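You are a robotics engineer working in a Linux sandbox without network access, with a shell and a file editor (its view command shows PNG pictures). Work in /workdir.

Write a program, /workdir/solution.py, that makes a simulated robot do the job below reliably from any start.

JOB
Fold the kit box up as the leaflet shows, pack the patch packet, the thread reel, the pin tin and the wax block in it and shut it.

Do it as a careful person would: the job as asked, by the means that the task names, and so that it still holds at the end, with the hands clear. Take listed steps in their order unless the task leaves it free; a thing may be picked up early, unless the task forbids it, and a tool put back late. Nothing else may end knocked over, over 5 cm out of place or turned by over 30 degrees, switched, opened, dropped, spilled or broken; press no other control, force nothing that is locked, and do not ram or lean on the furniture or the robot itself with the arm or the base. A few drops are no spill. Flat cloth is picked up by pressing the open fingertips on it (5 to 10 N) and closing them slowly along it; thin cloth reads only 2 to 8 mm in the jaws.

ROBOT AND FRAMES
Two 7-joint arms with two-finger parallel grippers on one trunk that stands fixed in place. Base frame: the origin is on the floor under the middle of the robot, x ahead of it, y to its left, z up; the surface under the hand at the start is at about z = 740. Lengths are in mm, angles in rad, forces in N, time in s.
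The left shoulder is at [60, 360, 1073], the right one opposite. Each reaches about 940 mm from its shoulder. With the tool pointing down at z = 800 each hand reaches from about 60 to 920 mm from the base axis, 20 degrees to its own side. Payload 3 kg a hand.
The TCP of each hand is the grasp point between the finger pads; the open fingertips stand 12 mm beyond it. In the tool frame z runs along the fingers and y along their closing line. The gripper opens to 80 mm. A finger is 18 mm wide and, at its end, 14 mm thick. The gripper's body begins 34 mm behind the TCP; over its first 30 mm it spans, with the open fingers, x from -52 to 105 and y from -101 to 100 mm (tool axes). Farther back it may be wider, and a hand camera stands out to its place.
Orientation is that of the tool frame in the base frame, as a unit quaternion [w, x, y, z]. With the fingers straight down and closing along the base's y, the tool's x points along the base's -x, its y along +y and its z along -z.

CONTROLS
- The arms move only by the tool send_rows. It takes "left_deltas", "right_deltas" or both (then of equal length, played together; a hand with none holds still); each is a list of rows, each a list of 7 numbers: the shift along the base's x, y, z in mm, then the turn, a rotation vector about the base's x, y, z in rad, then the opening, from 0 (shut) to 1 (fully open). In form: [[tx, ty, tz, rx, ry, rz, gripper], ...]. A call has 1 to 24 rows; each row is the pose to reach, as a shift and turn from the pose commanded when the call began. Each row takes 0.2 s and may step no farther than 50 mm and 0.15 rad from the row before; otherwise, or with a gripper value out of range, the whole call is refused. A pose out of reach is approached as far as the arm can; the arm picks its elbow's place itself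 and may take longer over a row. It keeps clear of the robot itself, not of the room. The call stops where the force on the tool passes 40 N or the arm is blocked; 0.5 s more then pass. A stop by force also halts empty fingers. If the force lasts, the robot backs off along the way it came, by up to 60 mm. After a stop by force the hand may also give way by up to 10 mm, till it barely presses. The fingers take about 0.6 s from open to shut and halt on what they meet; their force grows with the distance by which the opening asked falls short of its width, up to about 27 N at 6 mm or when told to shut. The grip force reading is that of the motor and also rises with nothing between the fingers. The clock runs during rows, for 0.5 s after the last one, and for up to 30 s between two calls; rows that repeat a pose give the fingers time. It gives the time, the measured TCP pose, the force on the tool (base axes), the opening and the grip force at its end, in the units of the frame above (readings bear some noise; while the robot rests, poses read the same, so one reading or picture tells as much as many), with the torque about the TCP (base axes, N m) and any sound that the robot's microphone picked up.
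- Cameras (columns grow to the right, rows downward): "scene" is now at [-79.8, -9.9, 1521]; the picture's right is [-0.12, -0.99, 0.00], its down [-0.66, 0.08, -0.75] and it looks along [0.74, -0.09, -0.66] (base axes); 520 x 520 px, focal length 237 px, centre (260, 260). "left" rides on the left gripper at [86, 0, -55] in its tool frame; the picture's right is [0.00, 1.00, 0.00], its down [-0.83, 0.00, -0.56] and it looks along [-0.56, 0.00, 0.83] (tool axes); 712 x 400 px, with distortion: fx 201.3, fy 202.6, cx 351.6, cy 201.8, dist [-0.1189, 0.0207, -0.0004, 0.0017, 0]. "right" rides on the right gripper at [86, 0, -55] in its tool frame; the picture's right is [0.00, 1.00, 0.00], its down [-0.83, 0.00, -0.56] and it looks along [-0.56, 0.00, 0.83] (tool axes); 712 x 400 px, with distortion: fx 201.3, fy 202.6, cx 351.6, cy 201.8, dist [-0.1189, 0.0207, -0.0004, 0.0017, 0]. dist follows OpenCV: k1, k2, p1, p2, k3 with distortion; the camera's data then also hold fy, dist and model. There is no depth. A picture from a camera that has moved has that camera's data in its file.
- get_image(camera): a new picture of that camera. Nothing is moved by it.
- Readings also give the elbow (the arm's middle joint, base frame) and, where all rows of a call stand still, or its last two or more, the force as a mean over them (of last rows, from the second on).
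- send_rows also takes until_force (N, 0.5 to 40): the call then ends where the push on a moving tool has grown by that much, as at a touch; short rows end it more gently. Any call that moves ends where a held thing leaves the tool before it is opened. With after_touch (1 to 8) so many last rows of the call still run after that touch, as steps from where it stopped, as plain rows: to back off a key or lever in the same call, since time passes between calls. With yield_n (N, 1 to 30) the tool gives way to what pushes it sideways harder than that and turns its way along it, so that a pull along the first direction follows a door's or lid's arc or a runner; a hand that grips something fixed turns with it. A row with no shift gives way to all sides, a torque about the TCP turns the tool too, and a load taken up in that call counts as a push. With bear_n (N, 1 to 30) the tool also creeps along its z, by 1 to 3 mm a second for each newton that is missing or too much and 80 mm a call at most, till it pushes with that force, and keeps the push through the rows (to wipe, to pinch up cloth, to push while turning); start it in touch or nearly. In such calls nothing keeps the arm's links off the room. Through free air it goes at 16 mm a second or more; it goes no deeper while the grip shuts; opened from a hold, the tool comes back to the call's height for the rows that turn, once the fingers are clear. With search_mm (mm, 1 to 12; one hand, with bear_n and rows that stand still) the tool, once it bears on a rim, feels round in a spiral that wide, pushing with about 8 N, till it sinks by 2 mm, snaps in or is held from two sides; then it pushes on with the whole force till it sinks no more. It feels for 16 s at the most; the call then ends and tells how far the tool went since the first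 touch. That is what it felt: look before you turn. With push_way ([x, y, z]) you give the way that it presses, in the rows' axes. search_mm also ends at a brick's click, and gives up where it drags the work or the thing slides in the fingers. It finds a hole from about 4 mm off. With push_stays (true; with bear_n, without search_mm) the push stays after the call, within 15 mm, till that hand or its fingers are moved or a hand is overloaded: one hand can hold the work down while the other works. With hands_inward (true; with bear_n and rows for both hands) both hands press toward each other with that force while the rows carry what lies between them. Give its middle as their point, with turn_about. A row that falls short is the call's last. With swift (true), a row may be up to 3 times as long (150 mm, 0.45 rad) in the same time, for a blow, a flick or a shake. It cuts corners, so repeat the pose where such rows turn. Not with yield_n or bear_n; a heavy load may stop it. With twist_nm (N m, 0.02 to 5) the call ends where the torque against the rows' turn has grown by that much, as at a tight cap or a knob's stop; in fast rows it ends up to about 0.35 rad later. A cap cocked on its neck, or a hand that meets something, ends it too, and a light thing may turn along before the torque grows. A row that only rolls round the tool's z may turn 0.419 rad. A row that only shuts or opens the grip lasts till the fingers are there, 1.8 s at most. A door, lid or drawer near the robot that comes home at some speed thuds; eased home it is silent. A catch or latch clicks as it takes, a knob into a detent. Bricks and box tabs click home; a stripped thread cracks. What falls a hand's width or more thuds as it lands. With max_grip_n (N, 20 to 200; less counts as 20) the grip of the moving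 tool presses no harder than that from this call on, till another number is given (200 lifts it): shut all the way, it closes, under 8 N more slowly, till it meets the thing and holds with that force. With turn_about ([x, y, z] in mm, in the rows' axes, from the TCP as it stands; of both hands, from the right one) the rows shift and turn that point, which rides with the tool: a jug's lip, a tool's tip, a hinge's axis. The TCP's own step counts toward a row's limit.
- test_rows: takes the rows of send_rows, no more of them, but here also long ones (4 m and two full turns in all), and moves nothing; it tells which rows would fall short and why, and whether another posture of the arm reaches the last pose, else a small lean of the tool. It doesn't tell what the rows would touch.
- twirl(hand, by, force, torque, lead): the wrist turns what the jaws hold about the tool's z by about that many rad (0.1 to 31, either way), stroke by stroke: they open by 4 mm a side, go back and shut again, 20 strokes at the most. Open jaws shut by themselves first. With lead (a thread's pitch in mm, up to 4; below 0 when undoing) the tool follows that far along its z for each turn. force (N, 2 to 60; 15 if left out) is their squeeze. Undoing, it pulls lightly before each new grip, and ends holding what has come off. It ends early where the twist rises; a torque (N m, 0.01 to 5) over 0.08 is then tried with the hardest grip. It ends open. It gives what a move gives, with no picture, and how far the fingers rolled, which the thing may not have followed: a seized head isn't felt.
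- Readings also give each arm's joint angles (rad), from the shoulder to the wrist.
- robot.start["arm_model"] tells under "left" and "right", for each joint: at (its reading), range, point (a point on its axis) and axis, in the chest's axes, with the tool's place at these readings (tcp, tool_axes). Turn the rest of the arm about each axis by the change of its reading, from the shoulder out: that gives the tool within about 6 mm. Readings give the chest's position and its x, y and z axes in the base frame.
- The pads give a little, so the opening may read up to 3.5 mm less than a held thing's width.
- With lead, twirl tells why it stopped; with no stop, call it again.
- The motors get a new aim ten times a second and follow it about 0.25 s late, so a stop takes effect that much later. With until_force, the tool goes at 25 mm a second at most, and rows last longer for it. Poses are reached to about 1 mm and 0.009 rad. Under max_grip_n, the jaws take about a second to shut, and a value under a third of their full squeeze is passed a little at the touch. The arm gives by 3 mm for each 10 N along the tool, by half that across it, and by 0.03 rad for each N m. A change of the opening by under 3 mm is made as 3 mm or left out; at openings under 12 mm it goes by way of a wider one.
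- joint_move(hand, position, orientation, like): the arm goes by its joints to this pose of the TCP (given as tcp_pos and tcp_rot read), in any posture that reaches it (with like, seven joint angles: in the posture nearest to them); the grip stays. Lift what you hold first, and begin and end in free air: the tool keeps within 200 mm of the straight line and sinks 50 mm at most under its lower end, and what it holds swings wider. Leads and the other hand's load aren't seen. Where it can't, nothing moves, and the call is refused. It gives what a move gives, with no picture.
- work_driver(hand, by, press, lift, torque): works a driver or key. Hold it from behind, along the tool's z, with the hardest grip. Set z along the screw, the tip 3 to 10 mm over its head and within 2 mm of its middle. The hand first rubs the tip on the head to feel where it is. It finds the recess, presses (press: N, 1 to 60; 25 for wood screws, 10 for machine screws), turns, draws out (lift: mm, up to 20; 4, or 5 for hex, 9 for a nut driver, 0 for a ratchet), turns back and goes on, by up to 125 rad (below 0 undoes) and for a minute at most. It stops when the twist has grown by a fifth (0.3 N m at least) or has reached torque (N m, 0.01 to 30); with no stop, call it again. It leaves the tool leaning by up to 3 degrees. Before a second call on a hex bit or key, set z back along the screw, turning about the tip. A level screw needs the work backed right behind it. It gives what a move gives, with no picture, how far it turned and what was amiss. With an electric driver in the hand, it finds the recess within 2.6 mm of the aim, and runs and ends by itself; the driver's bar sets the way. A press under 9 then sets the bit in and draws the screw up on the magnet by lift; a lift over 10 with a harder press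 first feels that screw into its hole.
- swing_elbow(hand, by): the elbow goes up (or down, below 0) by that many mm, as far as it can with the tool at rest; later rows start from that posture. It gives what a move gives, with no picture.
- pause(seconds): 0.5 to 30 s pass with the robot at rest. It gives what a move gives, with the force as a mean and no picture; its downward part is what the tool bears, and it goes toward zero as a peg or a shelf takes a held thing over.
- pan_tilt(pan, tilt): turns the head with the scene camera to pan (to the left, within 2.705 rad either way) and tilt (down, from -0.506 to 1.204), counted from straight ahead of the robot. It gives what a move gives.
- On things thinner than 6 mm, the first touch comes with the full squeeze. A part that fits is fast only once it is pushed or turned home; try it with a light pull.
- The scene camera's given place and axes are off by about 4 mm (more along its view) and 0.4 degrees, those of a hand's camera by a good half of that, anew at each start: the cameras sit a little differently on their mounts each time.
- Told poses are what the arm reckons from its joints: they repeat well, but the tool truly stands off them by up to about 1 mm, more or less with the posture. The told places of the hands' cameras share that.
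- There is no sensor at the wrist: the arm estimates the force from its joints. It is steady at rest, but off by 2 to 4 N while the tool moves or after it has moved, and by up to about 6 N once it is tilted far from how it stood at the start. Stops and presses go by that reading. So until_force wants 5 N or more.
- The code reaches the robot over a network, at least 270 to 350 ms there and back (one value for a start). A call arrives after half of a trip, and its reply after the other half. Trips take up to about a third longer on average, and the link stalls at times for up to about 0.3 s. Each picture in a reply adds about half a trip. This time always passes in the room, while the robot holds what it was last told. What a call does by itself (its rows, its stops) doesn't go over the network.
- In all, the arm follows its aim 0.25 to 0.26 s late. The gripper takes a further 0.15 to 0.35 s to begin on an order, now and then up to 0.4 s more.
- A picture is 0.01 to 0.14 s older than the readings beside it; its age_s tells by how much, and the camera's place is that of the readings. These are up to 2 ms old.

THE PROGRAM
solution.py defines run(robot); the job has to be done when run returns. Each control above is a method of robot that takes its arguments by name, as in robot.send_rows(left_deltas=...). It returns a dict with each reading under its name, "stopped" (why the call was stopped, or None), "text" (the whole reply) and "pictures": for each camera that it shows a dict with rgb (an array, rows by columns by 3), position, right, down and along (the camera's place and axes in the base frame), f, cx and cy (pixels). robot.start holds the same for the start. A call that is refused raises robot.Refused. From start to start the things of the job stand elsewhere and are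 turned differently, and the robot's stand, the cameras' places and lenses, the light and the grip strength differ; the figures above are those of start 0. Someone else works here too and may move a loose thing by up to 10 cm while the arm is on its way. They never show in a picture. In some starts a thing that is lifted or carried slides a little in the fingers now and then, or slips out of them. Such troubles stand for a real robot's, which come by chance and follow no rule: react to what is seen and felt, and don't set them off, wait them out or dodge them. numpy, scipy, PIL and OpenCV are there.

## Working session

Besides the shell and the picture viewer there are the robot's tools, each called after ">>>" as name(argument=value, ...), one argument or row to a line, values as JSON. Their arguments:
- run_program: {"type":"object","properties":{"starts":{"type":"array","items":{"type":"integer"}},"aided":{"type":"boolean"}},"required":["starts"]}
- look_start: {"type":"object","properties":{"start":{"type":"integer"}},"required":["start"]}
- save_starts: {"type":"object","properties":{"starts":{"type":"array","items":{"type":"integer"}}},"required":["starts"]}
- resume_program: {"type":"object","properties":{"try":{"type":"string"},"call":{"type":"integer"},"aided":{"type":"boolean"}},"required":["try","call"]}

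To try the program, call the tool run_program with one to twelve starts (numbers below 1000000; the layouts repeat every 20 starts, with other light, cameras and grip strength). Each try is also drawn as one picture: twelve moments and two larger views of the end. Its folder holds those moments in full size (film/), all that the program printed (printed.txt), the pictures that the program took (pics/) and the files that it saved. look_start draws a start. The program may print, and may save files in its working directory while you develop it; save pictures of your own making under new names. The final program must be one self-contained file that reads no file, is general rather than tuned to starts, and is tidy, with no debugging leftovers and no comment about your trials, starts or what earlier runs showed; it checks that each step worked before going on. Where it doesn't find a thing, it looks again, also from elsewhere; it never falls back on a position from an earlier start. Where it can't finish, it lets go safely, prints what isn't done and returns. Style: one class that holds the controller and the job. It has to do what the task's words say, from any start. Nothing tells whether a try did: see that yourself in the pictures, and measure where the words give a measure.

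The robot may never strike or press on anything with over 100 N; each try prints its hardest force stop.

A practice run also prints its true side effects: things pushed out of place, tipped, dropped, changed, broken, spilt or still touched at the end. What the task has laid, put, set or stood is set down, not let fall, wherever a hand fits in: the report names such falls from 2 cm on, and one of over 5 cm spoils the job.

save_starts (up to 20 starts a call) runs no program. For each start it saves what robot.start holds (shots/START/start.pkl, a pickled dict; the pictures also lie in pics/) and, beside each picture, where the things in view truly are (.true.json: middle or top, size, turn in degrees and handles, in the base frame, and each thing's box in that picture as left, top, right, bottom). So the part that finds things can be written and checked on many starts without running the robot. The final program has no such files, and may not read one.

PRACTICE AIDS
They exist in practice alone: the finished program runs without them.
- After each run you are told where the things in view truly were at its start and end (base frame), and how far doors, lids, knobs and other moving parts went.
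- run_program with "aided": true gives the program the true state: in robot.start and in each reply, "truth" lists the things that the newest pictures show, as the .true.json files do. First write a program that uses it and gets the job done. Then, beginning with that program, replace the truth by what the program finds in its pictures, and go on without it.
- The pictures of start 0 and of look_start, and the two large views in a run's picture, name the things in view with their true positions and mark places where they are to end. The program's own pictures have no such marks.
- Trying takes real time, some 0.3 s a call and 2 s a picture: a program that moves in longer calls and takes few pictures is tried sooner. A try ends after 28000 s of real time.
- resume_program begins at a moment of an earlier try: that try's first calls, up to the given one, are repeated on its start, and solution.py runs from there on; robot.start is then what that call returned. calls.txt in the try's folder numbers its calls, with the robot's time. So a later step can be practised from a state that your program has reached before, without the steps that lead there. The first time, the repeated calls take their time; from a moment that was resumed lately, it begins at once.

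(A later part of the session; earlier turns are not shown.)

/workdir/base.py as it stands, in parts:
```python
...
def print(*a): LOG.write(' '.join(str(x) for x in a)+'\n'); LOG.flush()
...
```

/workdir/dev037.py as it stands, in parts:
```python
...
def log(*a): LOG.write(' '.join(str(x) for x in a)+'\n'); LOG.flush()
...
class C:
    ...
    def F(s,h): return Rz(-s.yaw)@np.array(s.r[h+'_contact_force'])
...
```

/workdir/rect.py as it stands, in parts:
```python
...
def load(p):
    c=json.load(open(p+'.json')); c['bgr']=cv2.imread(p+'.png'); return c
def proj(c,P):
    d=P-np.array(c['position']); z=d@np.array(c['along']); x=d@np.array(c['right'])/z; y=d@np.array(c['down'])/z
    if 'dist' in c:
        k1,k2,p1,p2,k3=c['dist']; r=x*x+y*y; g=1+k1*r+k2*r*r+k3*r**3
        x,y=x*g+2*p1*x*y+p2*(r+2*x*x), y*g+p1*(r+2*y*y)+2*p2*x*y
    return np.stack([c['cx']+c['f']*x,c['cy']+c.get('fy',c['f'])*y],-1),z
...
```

```bash
cd /workdir && for r in 026 027 028 029 030; do echo "== $r"; cat runs/${r}*/log.txt | sed 's/ gf=[0-9.]*//; s/w=0.0//; s/ t0//' | awk '{printf "%s%s", $0, (/^ +#|EXTRA|^[^ ]*$/ ? "\n" : "")}' | sed 's/  */ /g; s/\[ /[/g; s/\.0,/,/g; s/\.0\]/]/g' | cut -c1-190 | tail -14; done; python3 -c "
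import json;print([t for t in json.load(open('shots/10/pics/000_scene.true.json')) if 'leaf' in t['name']])
import pickle;d=pickle.load(open('shots/0/start.pkl','rb'));print(d.keys());print({k:(v if k!='rgb' else v.shape) for k,v in d['pictures']['left'].items()});print(d['arm_model']['left']['range'])"
```

```text
== 026
 # 0 pic left box[513, -149] y179.0 LS=77 RFE=72
lift l tcp[18.2 -170.8 60.1] e[0.2 -1.3 1.3] F[4.2 -4.8 0. ] lift r tcp[-55.9 94.5 15.6] e[-1.1 1.6 8.3] F[3.2 8.1 22.9] w=79.6 # 1 lift box[514, -150] y179.0 IW=53 WT=15 RFE=72 LS=77 LFE=72
 r tcp[-55.9 94.5 15.6] e[-1.1 0.1 8.3] F[1.5 3.8 21.9] w=79.6 rel l tcp[18.5 -218.7 100.4] e[0.5 0.3 0.4] F[0.1 0. -3.9] # 2 rel box[514, -150] y179.0 LS=77 IW=24 RFE=72
(0, 30) l tcp[18. -216.9 28.8] e[-0. -0.4 0.6] F[1.1 -1.1 -1.9] w=41.5 # 3 (0, 30) box[514, -149] y179.0 IW=26 WT=3 LS=77 FW=3 RFE=72
(10, 45) l tcp[17.9 -201.4 54.9] e[-0.1 -0.2 0.1] F[1. -1.9 -2.3] w=41.5 # 4 (10, 45) box[514, -149] y179.0 IW=37 WT=8 LS=77 FW=12 RFE=72 LFE=72
(40, 50) l tcp[18. -160.1 91.4] e[-0. -0.4 0.7] F[-1. -3.9 -1.5] w=41.3 # 5 (40, 50) box[514, -149] y179.0 IW=44 WT=11 FW=38 LS=77 RFE=72 LFE=72
(65, 52) l tcp[17.8 -122. 102.1] e[-0.2 -0.3 1. ] F[-2.9 -2.5 0.2] w=41.5 # 6 (65, 52) box[514, -149] y179.0 IW=44 WT=11 FW=64 RFE=80 LS=73 LFE=80
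(85, 55) l tcp[17.9 -89.4 97.2] e[-0.1 0.5 1.1] F[-1.4 -0.7 0.7] w=41.5 # 7 (85, 55) box[514, -149] y179.0 IW=46 WT=11 FW=85 RFE=88 LS=73 LFE=88
 # 8 pic left box[514, -149] y179.0 IW=46 WT=11 FW=85 RFE=88 LS=73 LFE=88
(91, 70) l tcp[18. -75.5 85.9] e[0. 0.3 2.4] F[1.2 -0.3 2.9] w=41.7 # 9 (91, 70) box[514, -149] y179.0 IW=55 WT=13 FW=92 RFE=99 LFE=99 LS=75 RS=74
(91, 89) l tcp[17.8 -68.4 76. ] e[-0.2 0.3 5.7] F[2.2 -2.3 9. ] w=34.9 # 10 (91, 89) box[514, -149] y179.0 IW=67 WT=12 FW=93 RFE=102 LFE=102 LS=76 RS=76
(90, 110) l tcp[18. -67.2 72.5] e[-0. -0.5 12.4] F[7.3 -8.1 23.9] w=34.2 # 11 (90, 110) box[514, -149] y179.0 WT=14 IW=71 FW=93 RFE=104 LFE=104 LS=77 RS=77
(90, 130) l tcp[17.1 -65.4 71.3] e[-0.9 2.1 22.2] F[-0.4 0.4 1.8] w=30.8 stopped in row 4 (left hand): the force on the tool passed its limit a EXTRA stopped in row 4 (left hand): the force 
 # 12 STOP box[515, -151] y179.0 IW=76 WT=13 FW=92 RFE=97 LFE=97 LS=78 RS=78
== 027
held30 l tcp[70.7 -56. 42.8] e[0.1 0.3 1.3] F[2.6 1.4 3.7] # 5 held30 box[513, -149] y179.0 RFE=-2 RS=135 RBE=-2 LS=80
rel l tcp[130.5 -56.5 54.4] e[0. -0.3 0.5] F[-1. -0.2 -0.8] # 6 rel box[513, -149] y179.0 RS=80 LS=80
over139 l tcp[70.7 -56.1 42.9] e[0.1 0.2 1.4] F[3.9 1.1 2. ] # 7 over139 box[513, -149] y179.0 RFE=-2 RS=135 RBE=-2 LS=80
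held60 l tcp[70.5 -56.2 42.8] e[-0. 0.1 1.3] F[3.7 1. 1.7] # 8 held60 box[514, -149] y179.0 RFE=-2 RS=135 RBE=-2 LS=80
rel l tcp[130.1 -56.3 54.3] e[-0.4 -0.1 0.4] F[-1.8 -0.2 -2.4] # 9 rel box[514, -149] y179.0 RS=80 LS=80
over150 l tcp[66.8 -56. 38.9] e[1. 0.2 3.7] F[8.4 -1.9 9. ] # 10 over150 box[514, -149] y179.0 RFE=-12 RS=141 RBE=-12 LS=80
held0 l tcp[66.4 -56. 38.4] e[0.6 0.2 3.2] F[7. 0.2 6.7] # 11 held0 box[514, -149] y179.0 RFE=-17 RS=142 RBE=-17 LS=80
rel l tcp[130.3 -56.4 54.6] e[-0.2 -0.2 0.7] F[-0.6 0.1 -1.5] # 12 rel box[514, -149] y179.0 RFE=-4 RS=83 RBE=-4 LS=80
over160 l tcp[64.4 -56.1 35.6] e[1.9 0.2 6.7] F[9.8 -3.6 13.4] # 13 over160 box[514, -149] y179.0 RFE=-23 RS=146 RBE=-23 LS=80
held0 l tcp[63.4 -56.1 34.1] e[0.9 0.2 5.2] F[6.9 -2.3 10. ] # 14 held0 box[514, -149] y179.0 RFE=-35 RS=149 RBE=-35 LS=80
rel l tcp[129.8 -56.5 54.7] e[-0.7 -0.3 0.8] F[-1.1 0.2 -1.3] # 15 rel box[514, -149] y179.0 RFE=-17 RS=86 RBE=-17 LS=80
over150 l tcp[66.7 -55.8 37.7] e[0.9 0.4 2.5] F[4.9 1.7 4.1] # 16 over150 box[514, -149] y179.0 RFE=-21 RS=143 RBE=-21 LS=80
held60 l tcp[65.8 -55.8 37.1] e[0. 0.5 1.9] F[4.2 0.6 3.2] # 17 held60 box[514, -149] y179.0 RFE=-26 RS=145 RBE=-25 LS=80
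rel l tcp[130.4 -56. 54.4] e[-0.1 0.2 0.5] F[-0.4 0.2 -3.3] # 18 rel box[514, -149] y179.0 RFE=-17 RS=86 RBE=-17 LS=80
== 028
(65, 52) l tcp[18.1 -121.2 101.9] e[0.1 0.5 0.8] F[0.9 -2.9 0.9] w=41.5 # 22 (65, 52) box[513, -150] y179.0 IW=40 LBE=-34 WT=16 FW=64 RFE=85 LS=82 LFE=84
(85, 55) l tcp[18. -89.9 97.1] e[-0. -0. 1.] F[-1.5 -0.9 0.9] w=41.5 # 23 (85, 55) box[513, -150] y179.0 IW=41 WT=16 LBE=-34 FW=84 RFE=88 LS=82 LFE=88
 # 24 pic left box[513, -150] y179.0 IW=41 WT=16 LBE=-34 FW=84 RFE=89 LS=82 LFE=88
(91, 70) l tcp[18.2 -75.3 84.8] e[0.2 0.5 1.3] F[-0.3 -0.9 2.6] w=41.5 # 25 (91, 70) box[513, -150] y179.0 IW=50 WT=20 LBE=-34 FW=91 RFE=92 LFE=92 LS=82 RS=83
(91, 89) l tcp[18.3 -68.8 71.8] e[0.3 -0.1 1.5] F[0.2 -0.8 1.7] w=34.3 # 26 (91, 89) box[513, -150] y179.0 WT=24 IW=65 FW=91 LBE=-34 RFE=93 LFE=93 LS=82 RS=83
(90, 110) l tcp[17.9 -66.8 62.3] e[-0.1 -0.1 2.2] F[0.4 -1.5 3.6] w=34.3 # 27 (90, 110) box[513, -150] y179.0 WT=26 IW=81 FW=91 LBE=-34 RFE=93 LFE=93 LS=82 RS=83
(90, 130) l tcp[17.7 -67. 55.5] e[-0.3 0.5 6.4] F[3. -3.3 11.5] w=31.8 # 28 (90, 130) box[513, -150] y179.0 WT=23 IW=96 FW=91 RFE=92 LBE=-34 LFE=92 RS=83 LS=82
 # 29 pic left box[513, -150] y179.0 WT=23 IW=98 FW=91 RFE=92 LBE=-34 LFE=92 RS=83 LS=82
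(90, 150) l tcp[17.2 -69.8 49.2] e[-0.8 0.7 10.4] F[5. -3.9 18.8] w=26.9 # 30 (90, 150) box[514, -150] y179.0 WT=24 IW=110 FW=91 RFE=91 LBE=-34 LFE=91 RS=84 LS=84
(90, 165) l tcp[16.9 -72.5 46.6] e[-1.1 1.4 14. ] F[5.1 -4.2 25.4] w=21.1 # 31 (90, 165) box[514, -150] y179.0 WT=31 IW=116 FW=90 RFE=91 LBE=-34 LFE=91 LS=86 RS=86
 # 32 pic left box[514, -150] y179.0 WT=31 IW=116 FW=90 RFE=91 LBE=-34 LFE=91 LS=86 RS=86
squeeze l tcp[16.8 -78.3 36. ] e[-1.2 -0. 10. ] F[5.1 -7.7 21.7] w=8.8 # 33 squeeze box[514, -150] y179.0 IW=122 FW=91 WT=56 RFE=90 LBE=-34 LFE=90 LS=88 RS=88
rel l tcp[18.4 -78.2 111.4] e[0.4 0.1 -0.6] F[-0.4 0.4 -3.6] w=39.8 # 34 rel box[514, -149] y179.0 LBE=-34 IW=70 WT=28 RFE=86 FW=52 LS=88 LFE=86
 # 35 pic left box[514, -149] y179.0 LBE=-34 IW=70 WT=28 RFE=86 FW=52 LS=88 LFE=86
== 029
(91, 89) l tcp[17.3 -68.9 72. ] e[-0.7 -0.2 1.7] F[1.7 -3. 2.3] w=34.2 # 21 (91, 89) box[514, -150] y179.0 WT=23 IW=66 FW=90 LBE=-34 RFE=90 LFE=90 LS=90 RS=90
(90, 110) l tcp[17.1 -68.9 63.8] e[-0.9 0.2 3. ] F[0.9 -1.6 3.1] w=34.3 # 22 (90, 110) box[514, -150] y179.0 WT=24 IW=82 FW=90 LBE=-34 RFE=90 LFE=90 LS=90 RS=90
(90, 130) l tcp[16.6 -69.8 55. ] e[-1.4 0.8 3.4] F[0.9 0.3 3.5] w=31.5 # 23 (90, 130) box[514, -150] y179.0 WT=24 IW=99 FW=90 RFE=90 LBE=-34 LFE=90 LS=90 RS=90
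(90, 150) l tcp[16.4 -72.8 47.3] e[-1.6 0.7 3.3] F[2.5 -0.1 3.6] w=24.0 # 24 (90, 150) box[514, -150] y179.0 IW=122 WT=22 FW=88 RFE=90 LBE=-34 LFE=90 LS=90 RS=90
(90, 165) l tcp[16.3 -74.8 42.9] e[-1.7 1.6 3.1] F[0.5 2.7 3.3] w=19.2 # 25 (90, 165) box[514, -149] y179.0 IW=134 WT=21 FW=90 RFE=90 LBE=-34 LFE=90 LS=90 RS=90
(90, 178) l tcp[16.5 -75.7 42.2] e[-1.5 3.6 4.6] F[0.6 5.2 5.6] w=15.1 # 26 (90, 178) box[514, -149] y179.0 IW=134 WT=27 FW=90 RFE=90 LBE=-34 LFE=90 LS=90 RS=90
down23 l tcp[16.5 -77.5 40.7] e[-1.5 4. 5.7] F[-0.3 5.9 6.4] w=11.4 # 27 down23 box[514, -149] y179.0 IW=130 WT=39 FW=91 RFE=90 LBE=-34 LFE=90 LS=90 RS=90
down20 l tcp[16.8 -77.8 35.9] e[-1.2 3.7 3.9] F[0.2 5.2 4.6] w=14.5 # 28 down20 box[514, -149] y179.0 IW=127 FW=91 WT=44 RFE=90 LBE=-34 LFE=90 LS=90 RS=90
down17 l tcp[16.8 -78.1 33.1] e[-1.2 3.4 4.1] F[1.6 4.7 4.4] w=14.5 # 29 down17 box[514, -149] y179.0 IW=127 FW=91 WT=45 RFE=90 LBE=-34 LFE=90 LS=91 RS=91
down14 l tcp[16.9 -78.5 29.8] e[-1.1 3. 3.8] F[1.7 4.5 3.7] w=14.3 # 30 down14 box[514, -149] y179.0 IW=126 FW=91 WT=47 RFE=90 LBE=-34 LFE=90 LS=91 RS=91
 # 31 pic left box[514, -149] y179.0 IW=126 FW=91 WT=47 RFE=90 LBE=-34 LFE=90 LS=91 RS=91
squeeze l tcp[16.7 -79.3 29. ] e[-1.3 -1. 1. ] F[1.4 -3.3 -0.6] w=8.8 # 32 squeeze box[514, -149] y179.0 IW=123 FW=91 WT=56 RFE=90 LBE=-34 LFE=90 LS=91 RS=91
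rel l tcp[17.9 -78.2 113.2] e[-0.1 0.1 1.2] F[-0.3 -0. -3.3] w=40.1 # 33 rel box[514, -149] y179.0 LBE=-34 IW=77 WT=28 RFE=88 FW=52 LS=91 LFE=88
 # 34 pic left box[514, -149] y179.0 LBE=-34 IW=77 WT=28 RFE=88 FW=52 LS=91 LFE=88
== 030
down12 l tcp[16.8 -80.6 28.6] e[-1.2 4.4 4.6] F[0.5 7.6 3.5] w=14.6 # 0 down12 box[514, -149] y179.0 FW=91 IW=124 WT=52 RFE=90 LBE=-34 LFE=90 LS=91 RS=91
down9 l tcp[16.5 -81.5 24.8] e[-1.5 3.5 3.8] F[0.6 5.5 2.6] w=14.5 # 1 down9 box[514, -149] y179.0 FW=91 IW=122 WT=56 RFE=90 LBE=-34 LFE=90 LS=91 RS=91
down6 l tcp[16.9 -81.7 22.5] e[-1.1 3.3 4.5] F[1.9 5. 4.9] w=14.3 # 2 down6 box[514, -149] y179.0 FW=91 IW=121 WT=58 RFE=90 LBE=-34 LFE=90 LS=91 RS=91
down3 l tcp[16.8 -81.6 22.4] e[-1.2 3.4 7.4] F[3.2 3.7 9.7] w=14.3 # 3 down3 box[514, -149] y179.0 FW=90 IW=120 WT=59 RFE=90 LBE=-34 LFE=90 LS=91 RS=91
down0 l tcp[16.9 -81.5 21.4] e[-1.1 3.5 9.4] F[5. 1.6 15. ] w=13.8 # 4 down0 box[514, -149] y179.0 FW=90 IW=109 WT=70 RFE=90 LBE=-34 LFE=90 LS=91 RS=91
down-2 l tcp[16.9 -81.2 20.2] e[-1.1 3.8 10.2] F[5.9 0.6 17.9] w=13.8 EXTRA {'heard': 'click, click'}
 # 5 down-2 box[514, -149] y179.0 FW=90 IW=99 WT=80 RFE=90 LBE=-34 LFE=90 LS=91 RS=91
 # 6 pic left box[514, -149] y179.0 FW=90 IW=99 WT=80 RFE=90 LBE=-34 LFE=90 LS=91 RS=91
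squeeze l tcp[17.1 -79.4 20.3] e[-0.9 -1.1 8.3] F[8.1 -10.3 15.4] w=9.4 # 7 squeeze box[514, -149] y179.0 FW=90 IW=100 WT=81 RFE=90 LBE=-34 LFE=90 LS=91 RS=91
rel l tcp[17.3 -77.8 113.2] e[-0.7 0.5 1.2] F[0.8 0. -2. ] w=40.3 # 8 rel box[514, -149] y179.0 LBE=-34 WT=79 IW=100 FW=90 RFE=90 LS=91 LFE=90
 # 9 pic left box[514, -149] y179.0 LBE=-34 WT=79 IW=100 FW=90 RFE=90 LS=91 LFE=90Traceback (most recent call last):
  File "<string>", line 2, in <module>
    import json;print([t for t in json.load(open('shots/10/pics/000_scene.true.json')) if 'leaf' in t['name']])
                                                                                                    ~^^^^^^^^
TypeError: string indices must be integers, not 'str'
```

```bash
cd /workdir; python3 - <<'E'
import json,pickle
d=json.load(open('shots/10/pics/000_scene.true.json')); print(d.keys())
print([t for t in d['things'] if 'leaf' in t['name']] if 'things' in d else '')
d=pickle.load(open('shots/0/start.pkl','rb'));print(list(d.keys()))
print({k:(v if k!='rgb' else v.shape) for k,v in d['pictures']['left'].items()})
print({k:(v if k!='rgb' else v.shape) for k,v in d['pictures']['scene'].items()})
print(d['arm_model']['left']['range'])
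E
cat runs/028*/log.txt | sed 's/ gf=[0-9.]*//; s/w=0.0//; s/ t0//' | cut -c1-170 | head -14
```

```text
dict_keys(['time_s', 'things'])
[{'name': 'box leaflet', 'centre': [894.0, -45.0, 873.0], 'size': [420.0, 193.0, 265.0], 'yaw': -88.0, 'tilt': 0, 'foot_top_z': [740.0, 1005.0], 'box': [263, 173, 347, 241]}]
['stopped', 'text', 't', 'left_tcp_pos', 'left_tcp_rot', 'left_contact_force', 'left_torque', 'left_width', 'left_grasp_force', 'left_joint angles', 'left_elbow', 'right_tcp_pos', 'right_tcp_rot', 'right_contact_force', 'right_torque', 'right_width', 'right_grasp_force', 'right_joint angles', 'right_elbow', 'chest position', 'chest axes', 'head pan, tilt', 'pictures', 'arm_model']
{'position': array([ 480.6,  196.3, 1055.1]), 'right': array([3.e-04, 1.e+00, 2.e-04]), 'down': array([ 8.270e-01, -4.000e-04,  5.623e-01]), 'along': array([ 0.5623,  0.    , -0.827 ]), 'f': 201.3, 'cx': 351.6, 'cy': 201.8, 'fy': 202.6, 'dist': array([-0.1189,  0.0207, -0.0004,  0.0017,  0.    ]), 'model': 'radial', 'age_s': 0.044, 'rgb': (400, 712, 3)}
{'position': array([ -79.8,   -9.9, 1521. ]), 'right': array([-0.1174, -0.9931,  0.    ]), 'down': array([-0.6602,  0.078 , -0.747 ]), 'along': array([ 0.7419, -0.0877, -0.6648]), 'f': 236.9, 'cx': 260.0, 'cy': 260.0, 'age_s': 0.024, 'rgb': (520, 520, 3)}
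[[-2.86234, 2.86234], [-1.72788, 1.72788], [-2.86234, 2.86234], [0.10472, 3.03687], [-2.86234, 2.86234], [-0.57596, 3.12414], [-3.64774, 2.07694]]
   # 0  pic left box[513.0, -149.0] y179.0 RS=80 LS=80
over164 l tcp[-63.  -56.3  36.4] e[-3.1 -0.1  8.6] F[-1.1 -3.1 12.9]  
over164 l tcp[-61.9 -56.4  34.5] e[-2.3 -0.1  7.8] F[-0.7 -3.2 11.9]  
   # 1 over164 box[513.0, -149.0] y179.0 LFE=-39 LS=150 LBE=-39 RS=80
held4 l tcp[-59.9 -56.2  30.5] e[-0.3  0.1  3.8] F[ 0.7 -2.2  6.1]  
   # 2 held4 box[513.0, -149.0] y179.0 LFE=-66 LS=157 LBE=-66 RS=80
rel l tcp[-130.1  -56.7   54.4] e[ 0.4 -0.4  0.5] F[ 2.  -0.3 -0.4]  
   # 3 rel box[513.0, -149.0] y179.0 LFE=-34 LS=93 LBE=-34 RS=80
over172 l tcp[ 58.3 -55.9  28. ] e[-0.2  0.4  5.5] F[ 4.9 -2.4 11.2]  
over172 l tcp[ 58.1 -55.9  27.1] e[-0.   0.4  6.2] F[ 5.4 -3.4 12.8]  
   # 4 over172 box[513.0, -149.0] y179.0 RFE=-75 RS=160 RBE=-75 LBE=-34 LS=93
held4 l tcp[ 58.1 -55.9  27.1] e[-0.   0.4  6.2] F[ 5.2 -3.2 12.8]  
   # 5 held4 box[513.0, -149.0] y179.0 RFE=-77 RS=160 RBE=-77 LBE=-34 LS=93
rel l tcp[130.9 -56.4  53.9] e[ 0.4 -0.2 -0. ] F[-0.4  1.1 -0.6]  
```

```bash
cd /workdir && python3 - <<'E'
import cv2,numpy as np
ims=[]
for s in (0,5,8,9,12,15,17,18):
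    im=cv2.imread(f'shots/{s}/pics/000_left.png')[::-1,::-1].copy()
    im=cv2.resize(im,None,fx=.7,fy=.7,interpolation=cv2.INTER_AREA)
    cv2.putText(im,str(s),(3,14),0,.5,(0,0,255),1); ims.append(im)
ims.append(ims[0]*0)
cv2.imwrite('v/a.png',np.vstack([np.hstack(ims[i:i+3]) for i in range(0,9,3)]))
E
```

```text
(no output)
```

View /workdir/v/a.png

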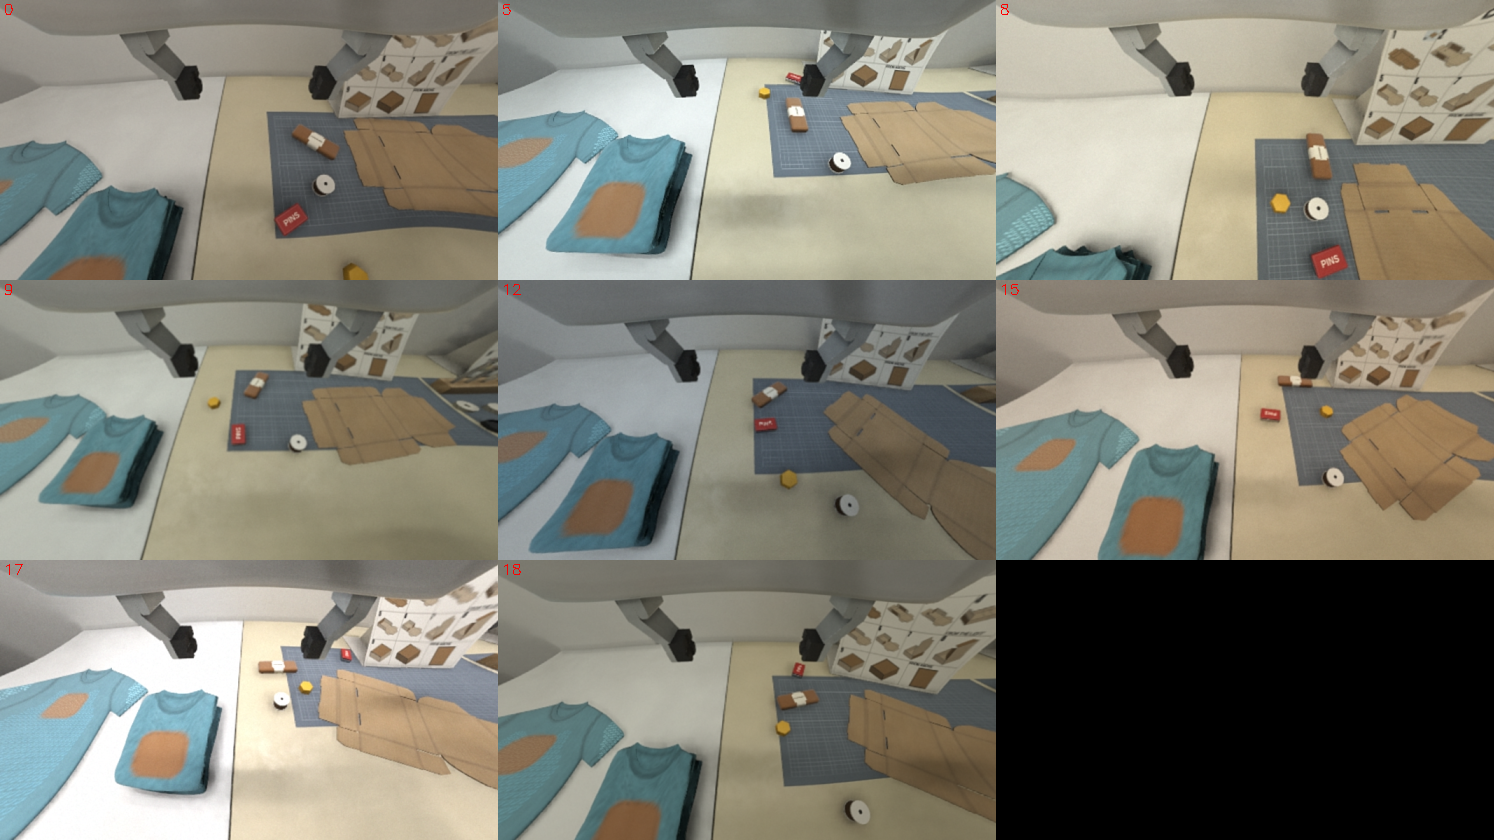

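```bash
cd /workdir && cat > col.py <<'E'
import json,pickle,glob,numpy as np,cv2
from rect import proj
np.set_printoptions(precision=2,suppress=True,linewidth=200)
def truth(s):
    T={}
    for f in glob.glob(f'shots/{s}/pics/*.true.json'):
        for t in json.load(open(f))['things']: T.setdefault(t['name'],t)
    return T
if __name__=='__main__':
  R={}
  for s in range(20):
    T=truth(s); d=pickle.load(open(f'shots/{s}/start.pkl','rb'))
    for cam,c in d['pictures'].items():
        L=np.log(c['rgb'].astype('f4')+4); F=np.dstack([L[...,0]-L[...,1],L[...,1]-L[...,2],L[...,1]])
        def med(n,X,Y,z):
            t=T[n]; a=np.radians(t['yaw']); X,Y=np.meshgrid(np.linspace(*X,9),np.linspace(*Y,9))
            P=np.stack([t['centre'][0]+X*np.cos(a)-Y*np.sin(a),t['centre'][1]+X*np.sin(a)+Y*np.cos(a),X*0+z],-1).reshape(-1,3)
            return at(P)
        def at(P):
            uv,zz=proj(c,P); uv=uv.round().astype(int); H,W=F.shape[:2]
            if zz.min()<10 or uv.min()<0 or uv[:,0].max()>=W or uv[:,1].max()>=(H if cam=='scene' else 255): return None
            return np.median(F[uv[:,1],uv[:,0]],0)
        card=med('kit box',(-70,70),(-60,60),743)
        if card is None: continue
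        b=T['kit box']['centre']
        g=lambda x,y:at(np.array([[x+i,y+j,740.] for i in range(-20,21,5) for j in range(-20,21,5)]))
        o=dict(card=2*card,table=g(340,100),packet=med('patch packet',(35,55),(-15,15),760),band=med('patch packet',(-12,12),(-15,15),760),reel=med('thread reel',(-14,14),(-14,14),768),tin=med('pin tin',(-25,25),(-14,14),759),wax=med('wax block',(-10,10),(-10,10),758),mat=g(b[0]+20,b[1]+215) if s in(4,6,9,10,11,15,18) else None)
        for k,v in o.items():
            if v is not None: R.setdefault((k,cam=='scene'),[]).append(v-card)
  for k in sorted(R): v=np.array(R[k]); print(k,len(v),'med',np.median(v,0),'lo',np.percentile(v,5,axis=0),'hi',np.percentile(v,95,axis=0))
E
python3 col.py
```

```text
('band', False) 27 med [-0.15 -0.2   0.55] lo [-0.16 -0.22  0.32] hi [-0.13 -0.19  0.67]
('band', True) 20 med [-0.15 -0.21  0.52] lo [-0.18 -0.23  0.35] hi [-0.12 -0.19  0.63]
('card', False) 36 med [0.19 0.31 4.77] lo [0.13 0.24 4.57] hi [0.26 0.37 5.12]
('card', True) 20 med [0.19 0.31 4.94] lo [0.15 0.25 4.68] hi [0.23 0.36 5.1 ]
('mat', False) 14 med [-0.24 -0.34 -0.15] lo [-0.25 -0.35 -0.2 ] hi [-0.22 -0.33 -0.08]
('mat', True) 7 med [-0.22 -0.33 -0.15] lo [-0.24 -0.34 -0.18] hi [-0.22 -0.33 -0.1 ]
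('packet', False) 26 med [ 0.08 -0.04 -0.14] lo [ 0.04 -0.09 -0.31] hi [ 0.15  0.08 -0.02]
('packet', True) 20 med [ 0.1  -0.01 -0.17] lo [ 0.07 -0.04 -0.3 ] hi [ 0.11  0.02 -0.04]
('reel', False) 34 med [-0.15 -0.24  0.44] lo [-0.17 -0.25  0.3 ] hi [-0.14 -0.22  0.68]
('reel', True) 20 med [-0.16 -0.24  0.44] lo [-0.18 -0.27  0.28] hi [-0.14 -0.23  0.67]
('table', False) 6 med [-0.12 -0.12  0.19] lo [-0.14 -0.14  0.15] hi [-0.11 -0.1   0.32]
('table', True) 20 med [-0.12 -0.13  0.22] lo [-0.13 -0.14  0.11] hi [-0.11 -0.11  0.34]
('tin', False) 27 med [ 0.59 -0.22 -0.52] lo [ 0.36 -0.23 -0.69] hi [ 0.7  -0.17 -0.26]
('tin', True) 20 med [ 0.46 -0.22 -0.54] lo [ 0.25 -0.25 -0.73] hi [ 0.58 -0.13 -0.42]
('wax', False) 33 med [0.05 0.6  0.26] lo [-0.02  0.51  0.09] hi [0.07 0.67 0.41]
('wax', True) 20 med [0.05 0.49 0.23] lo [-0.04  0.18  0.01] hi [0.07 0.59 0.39]
```

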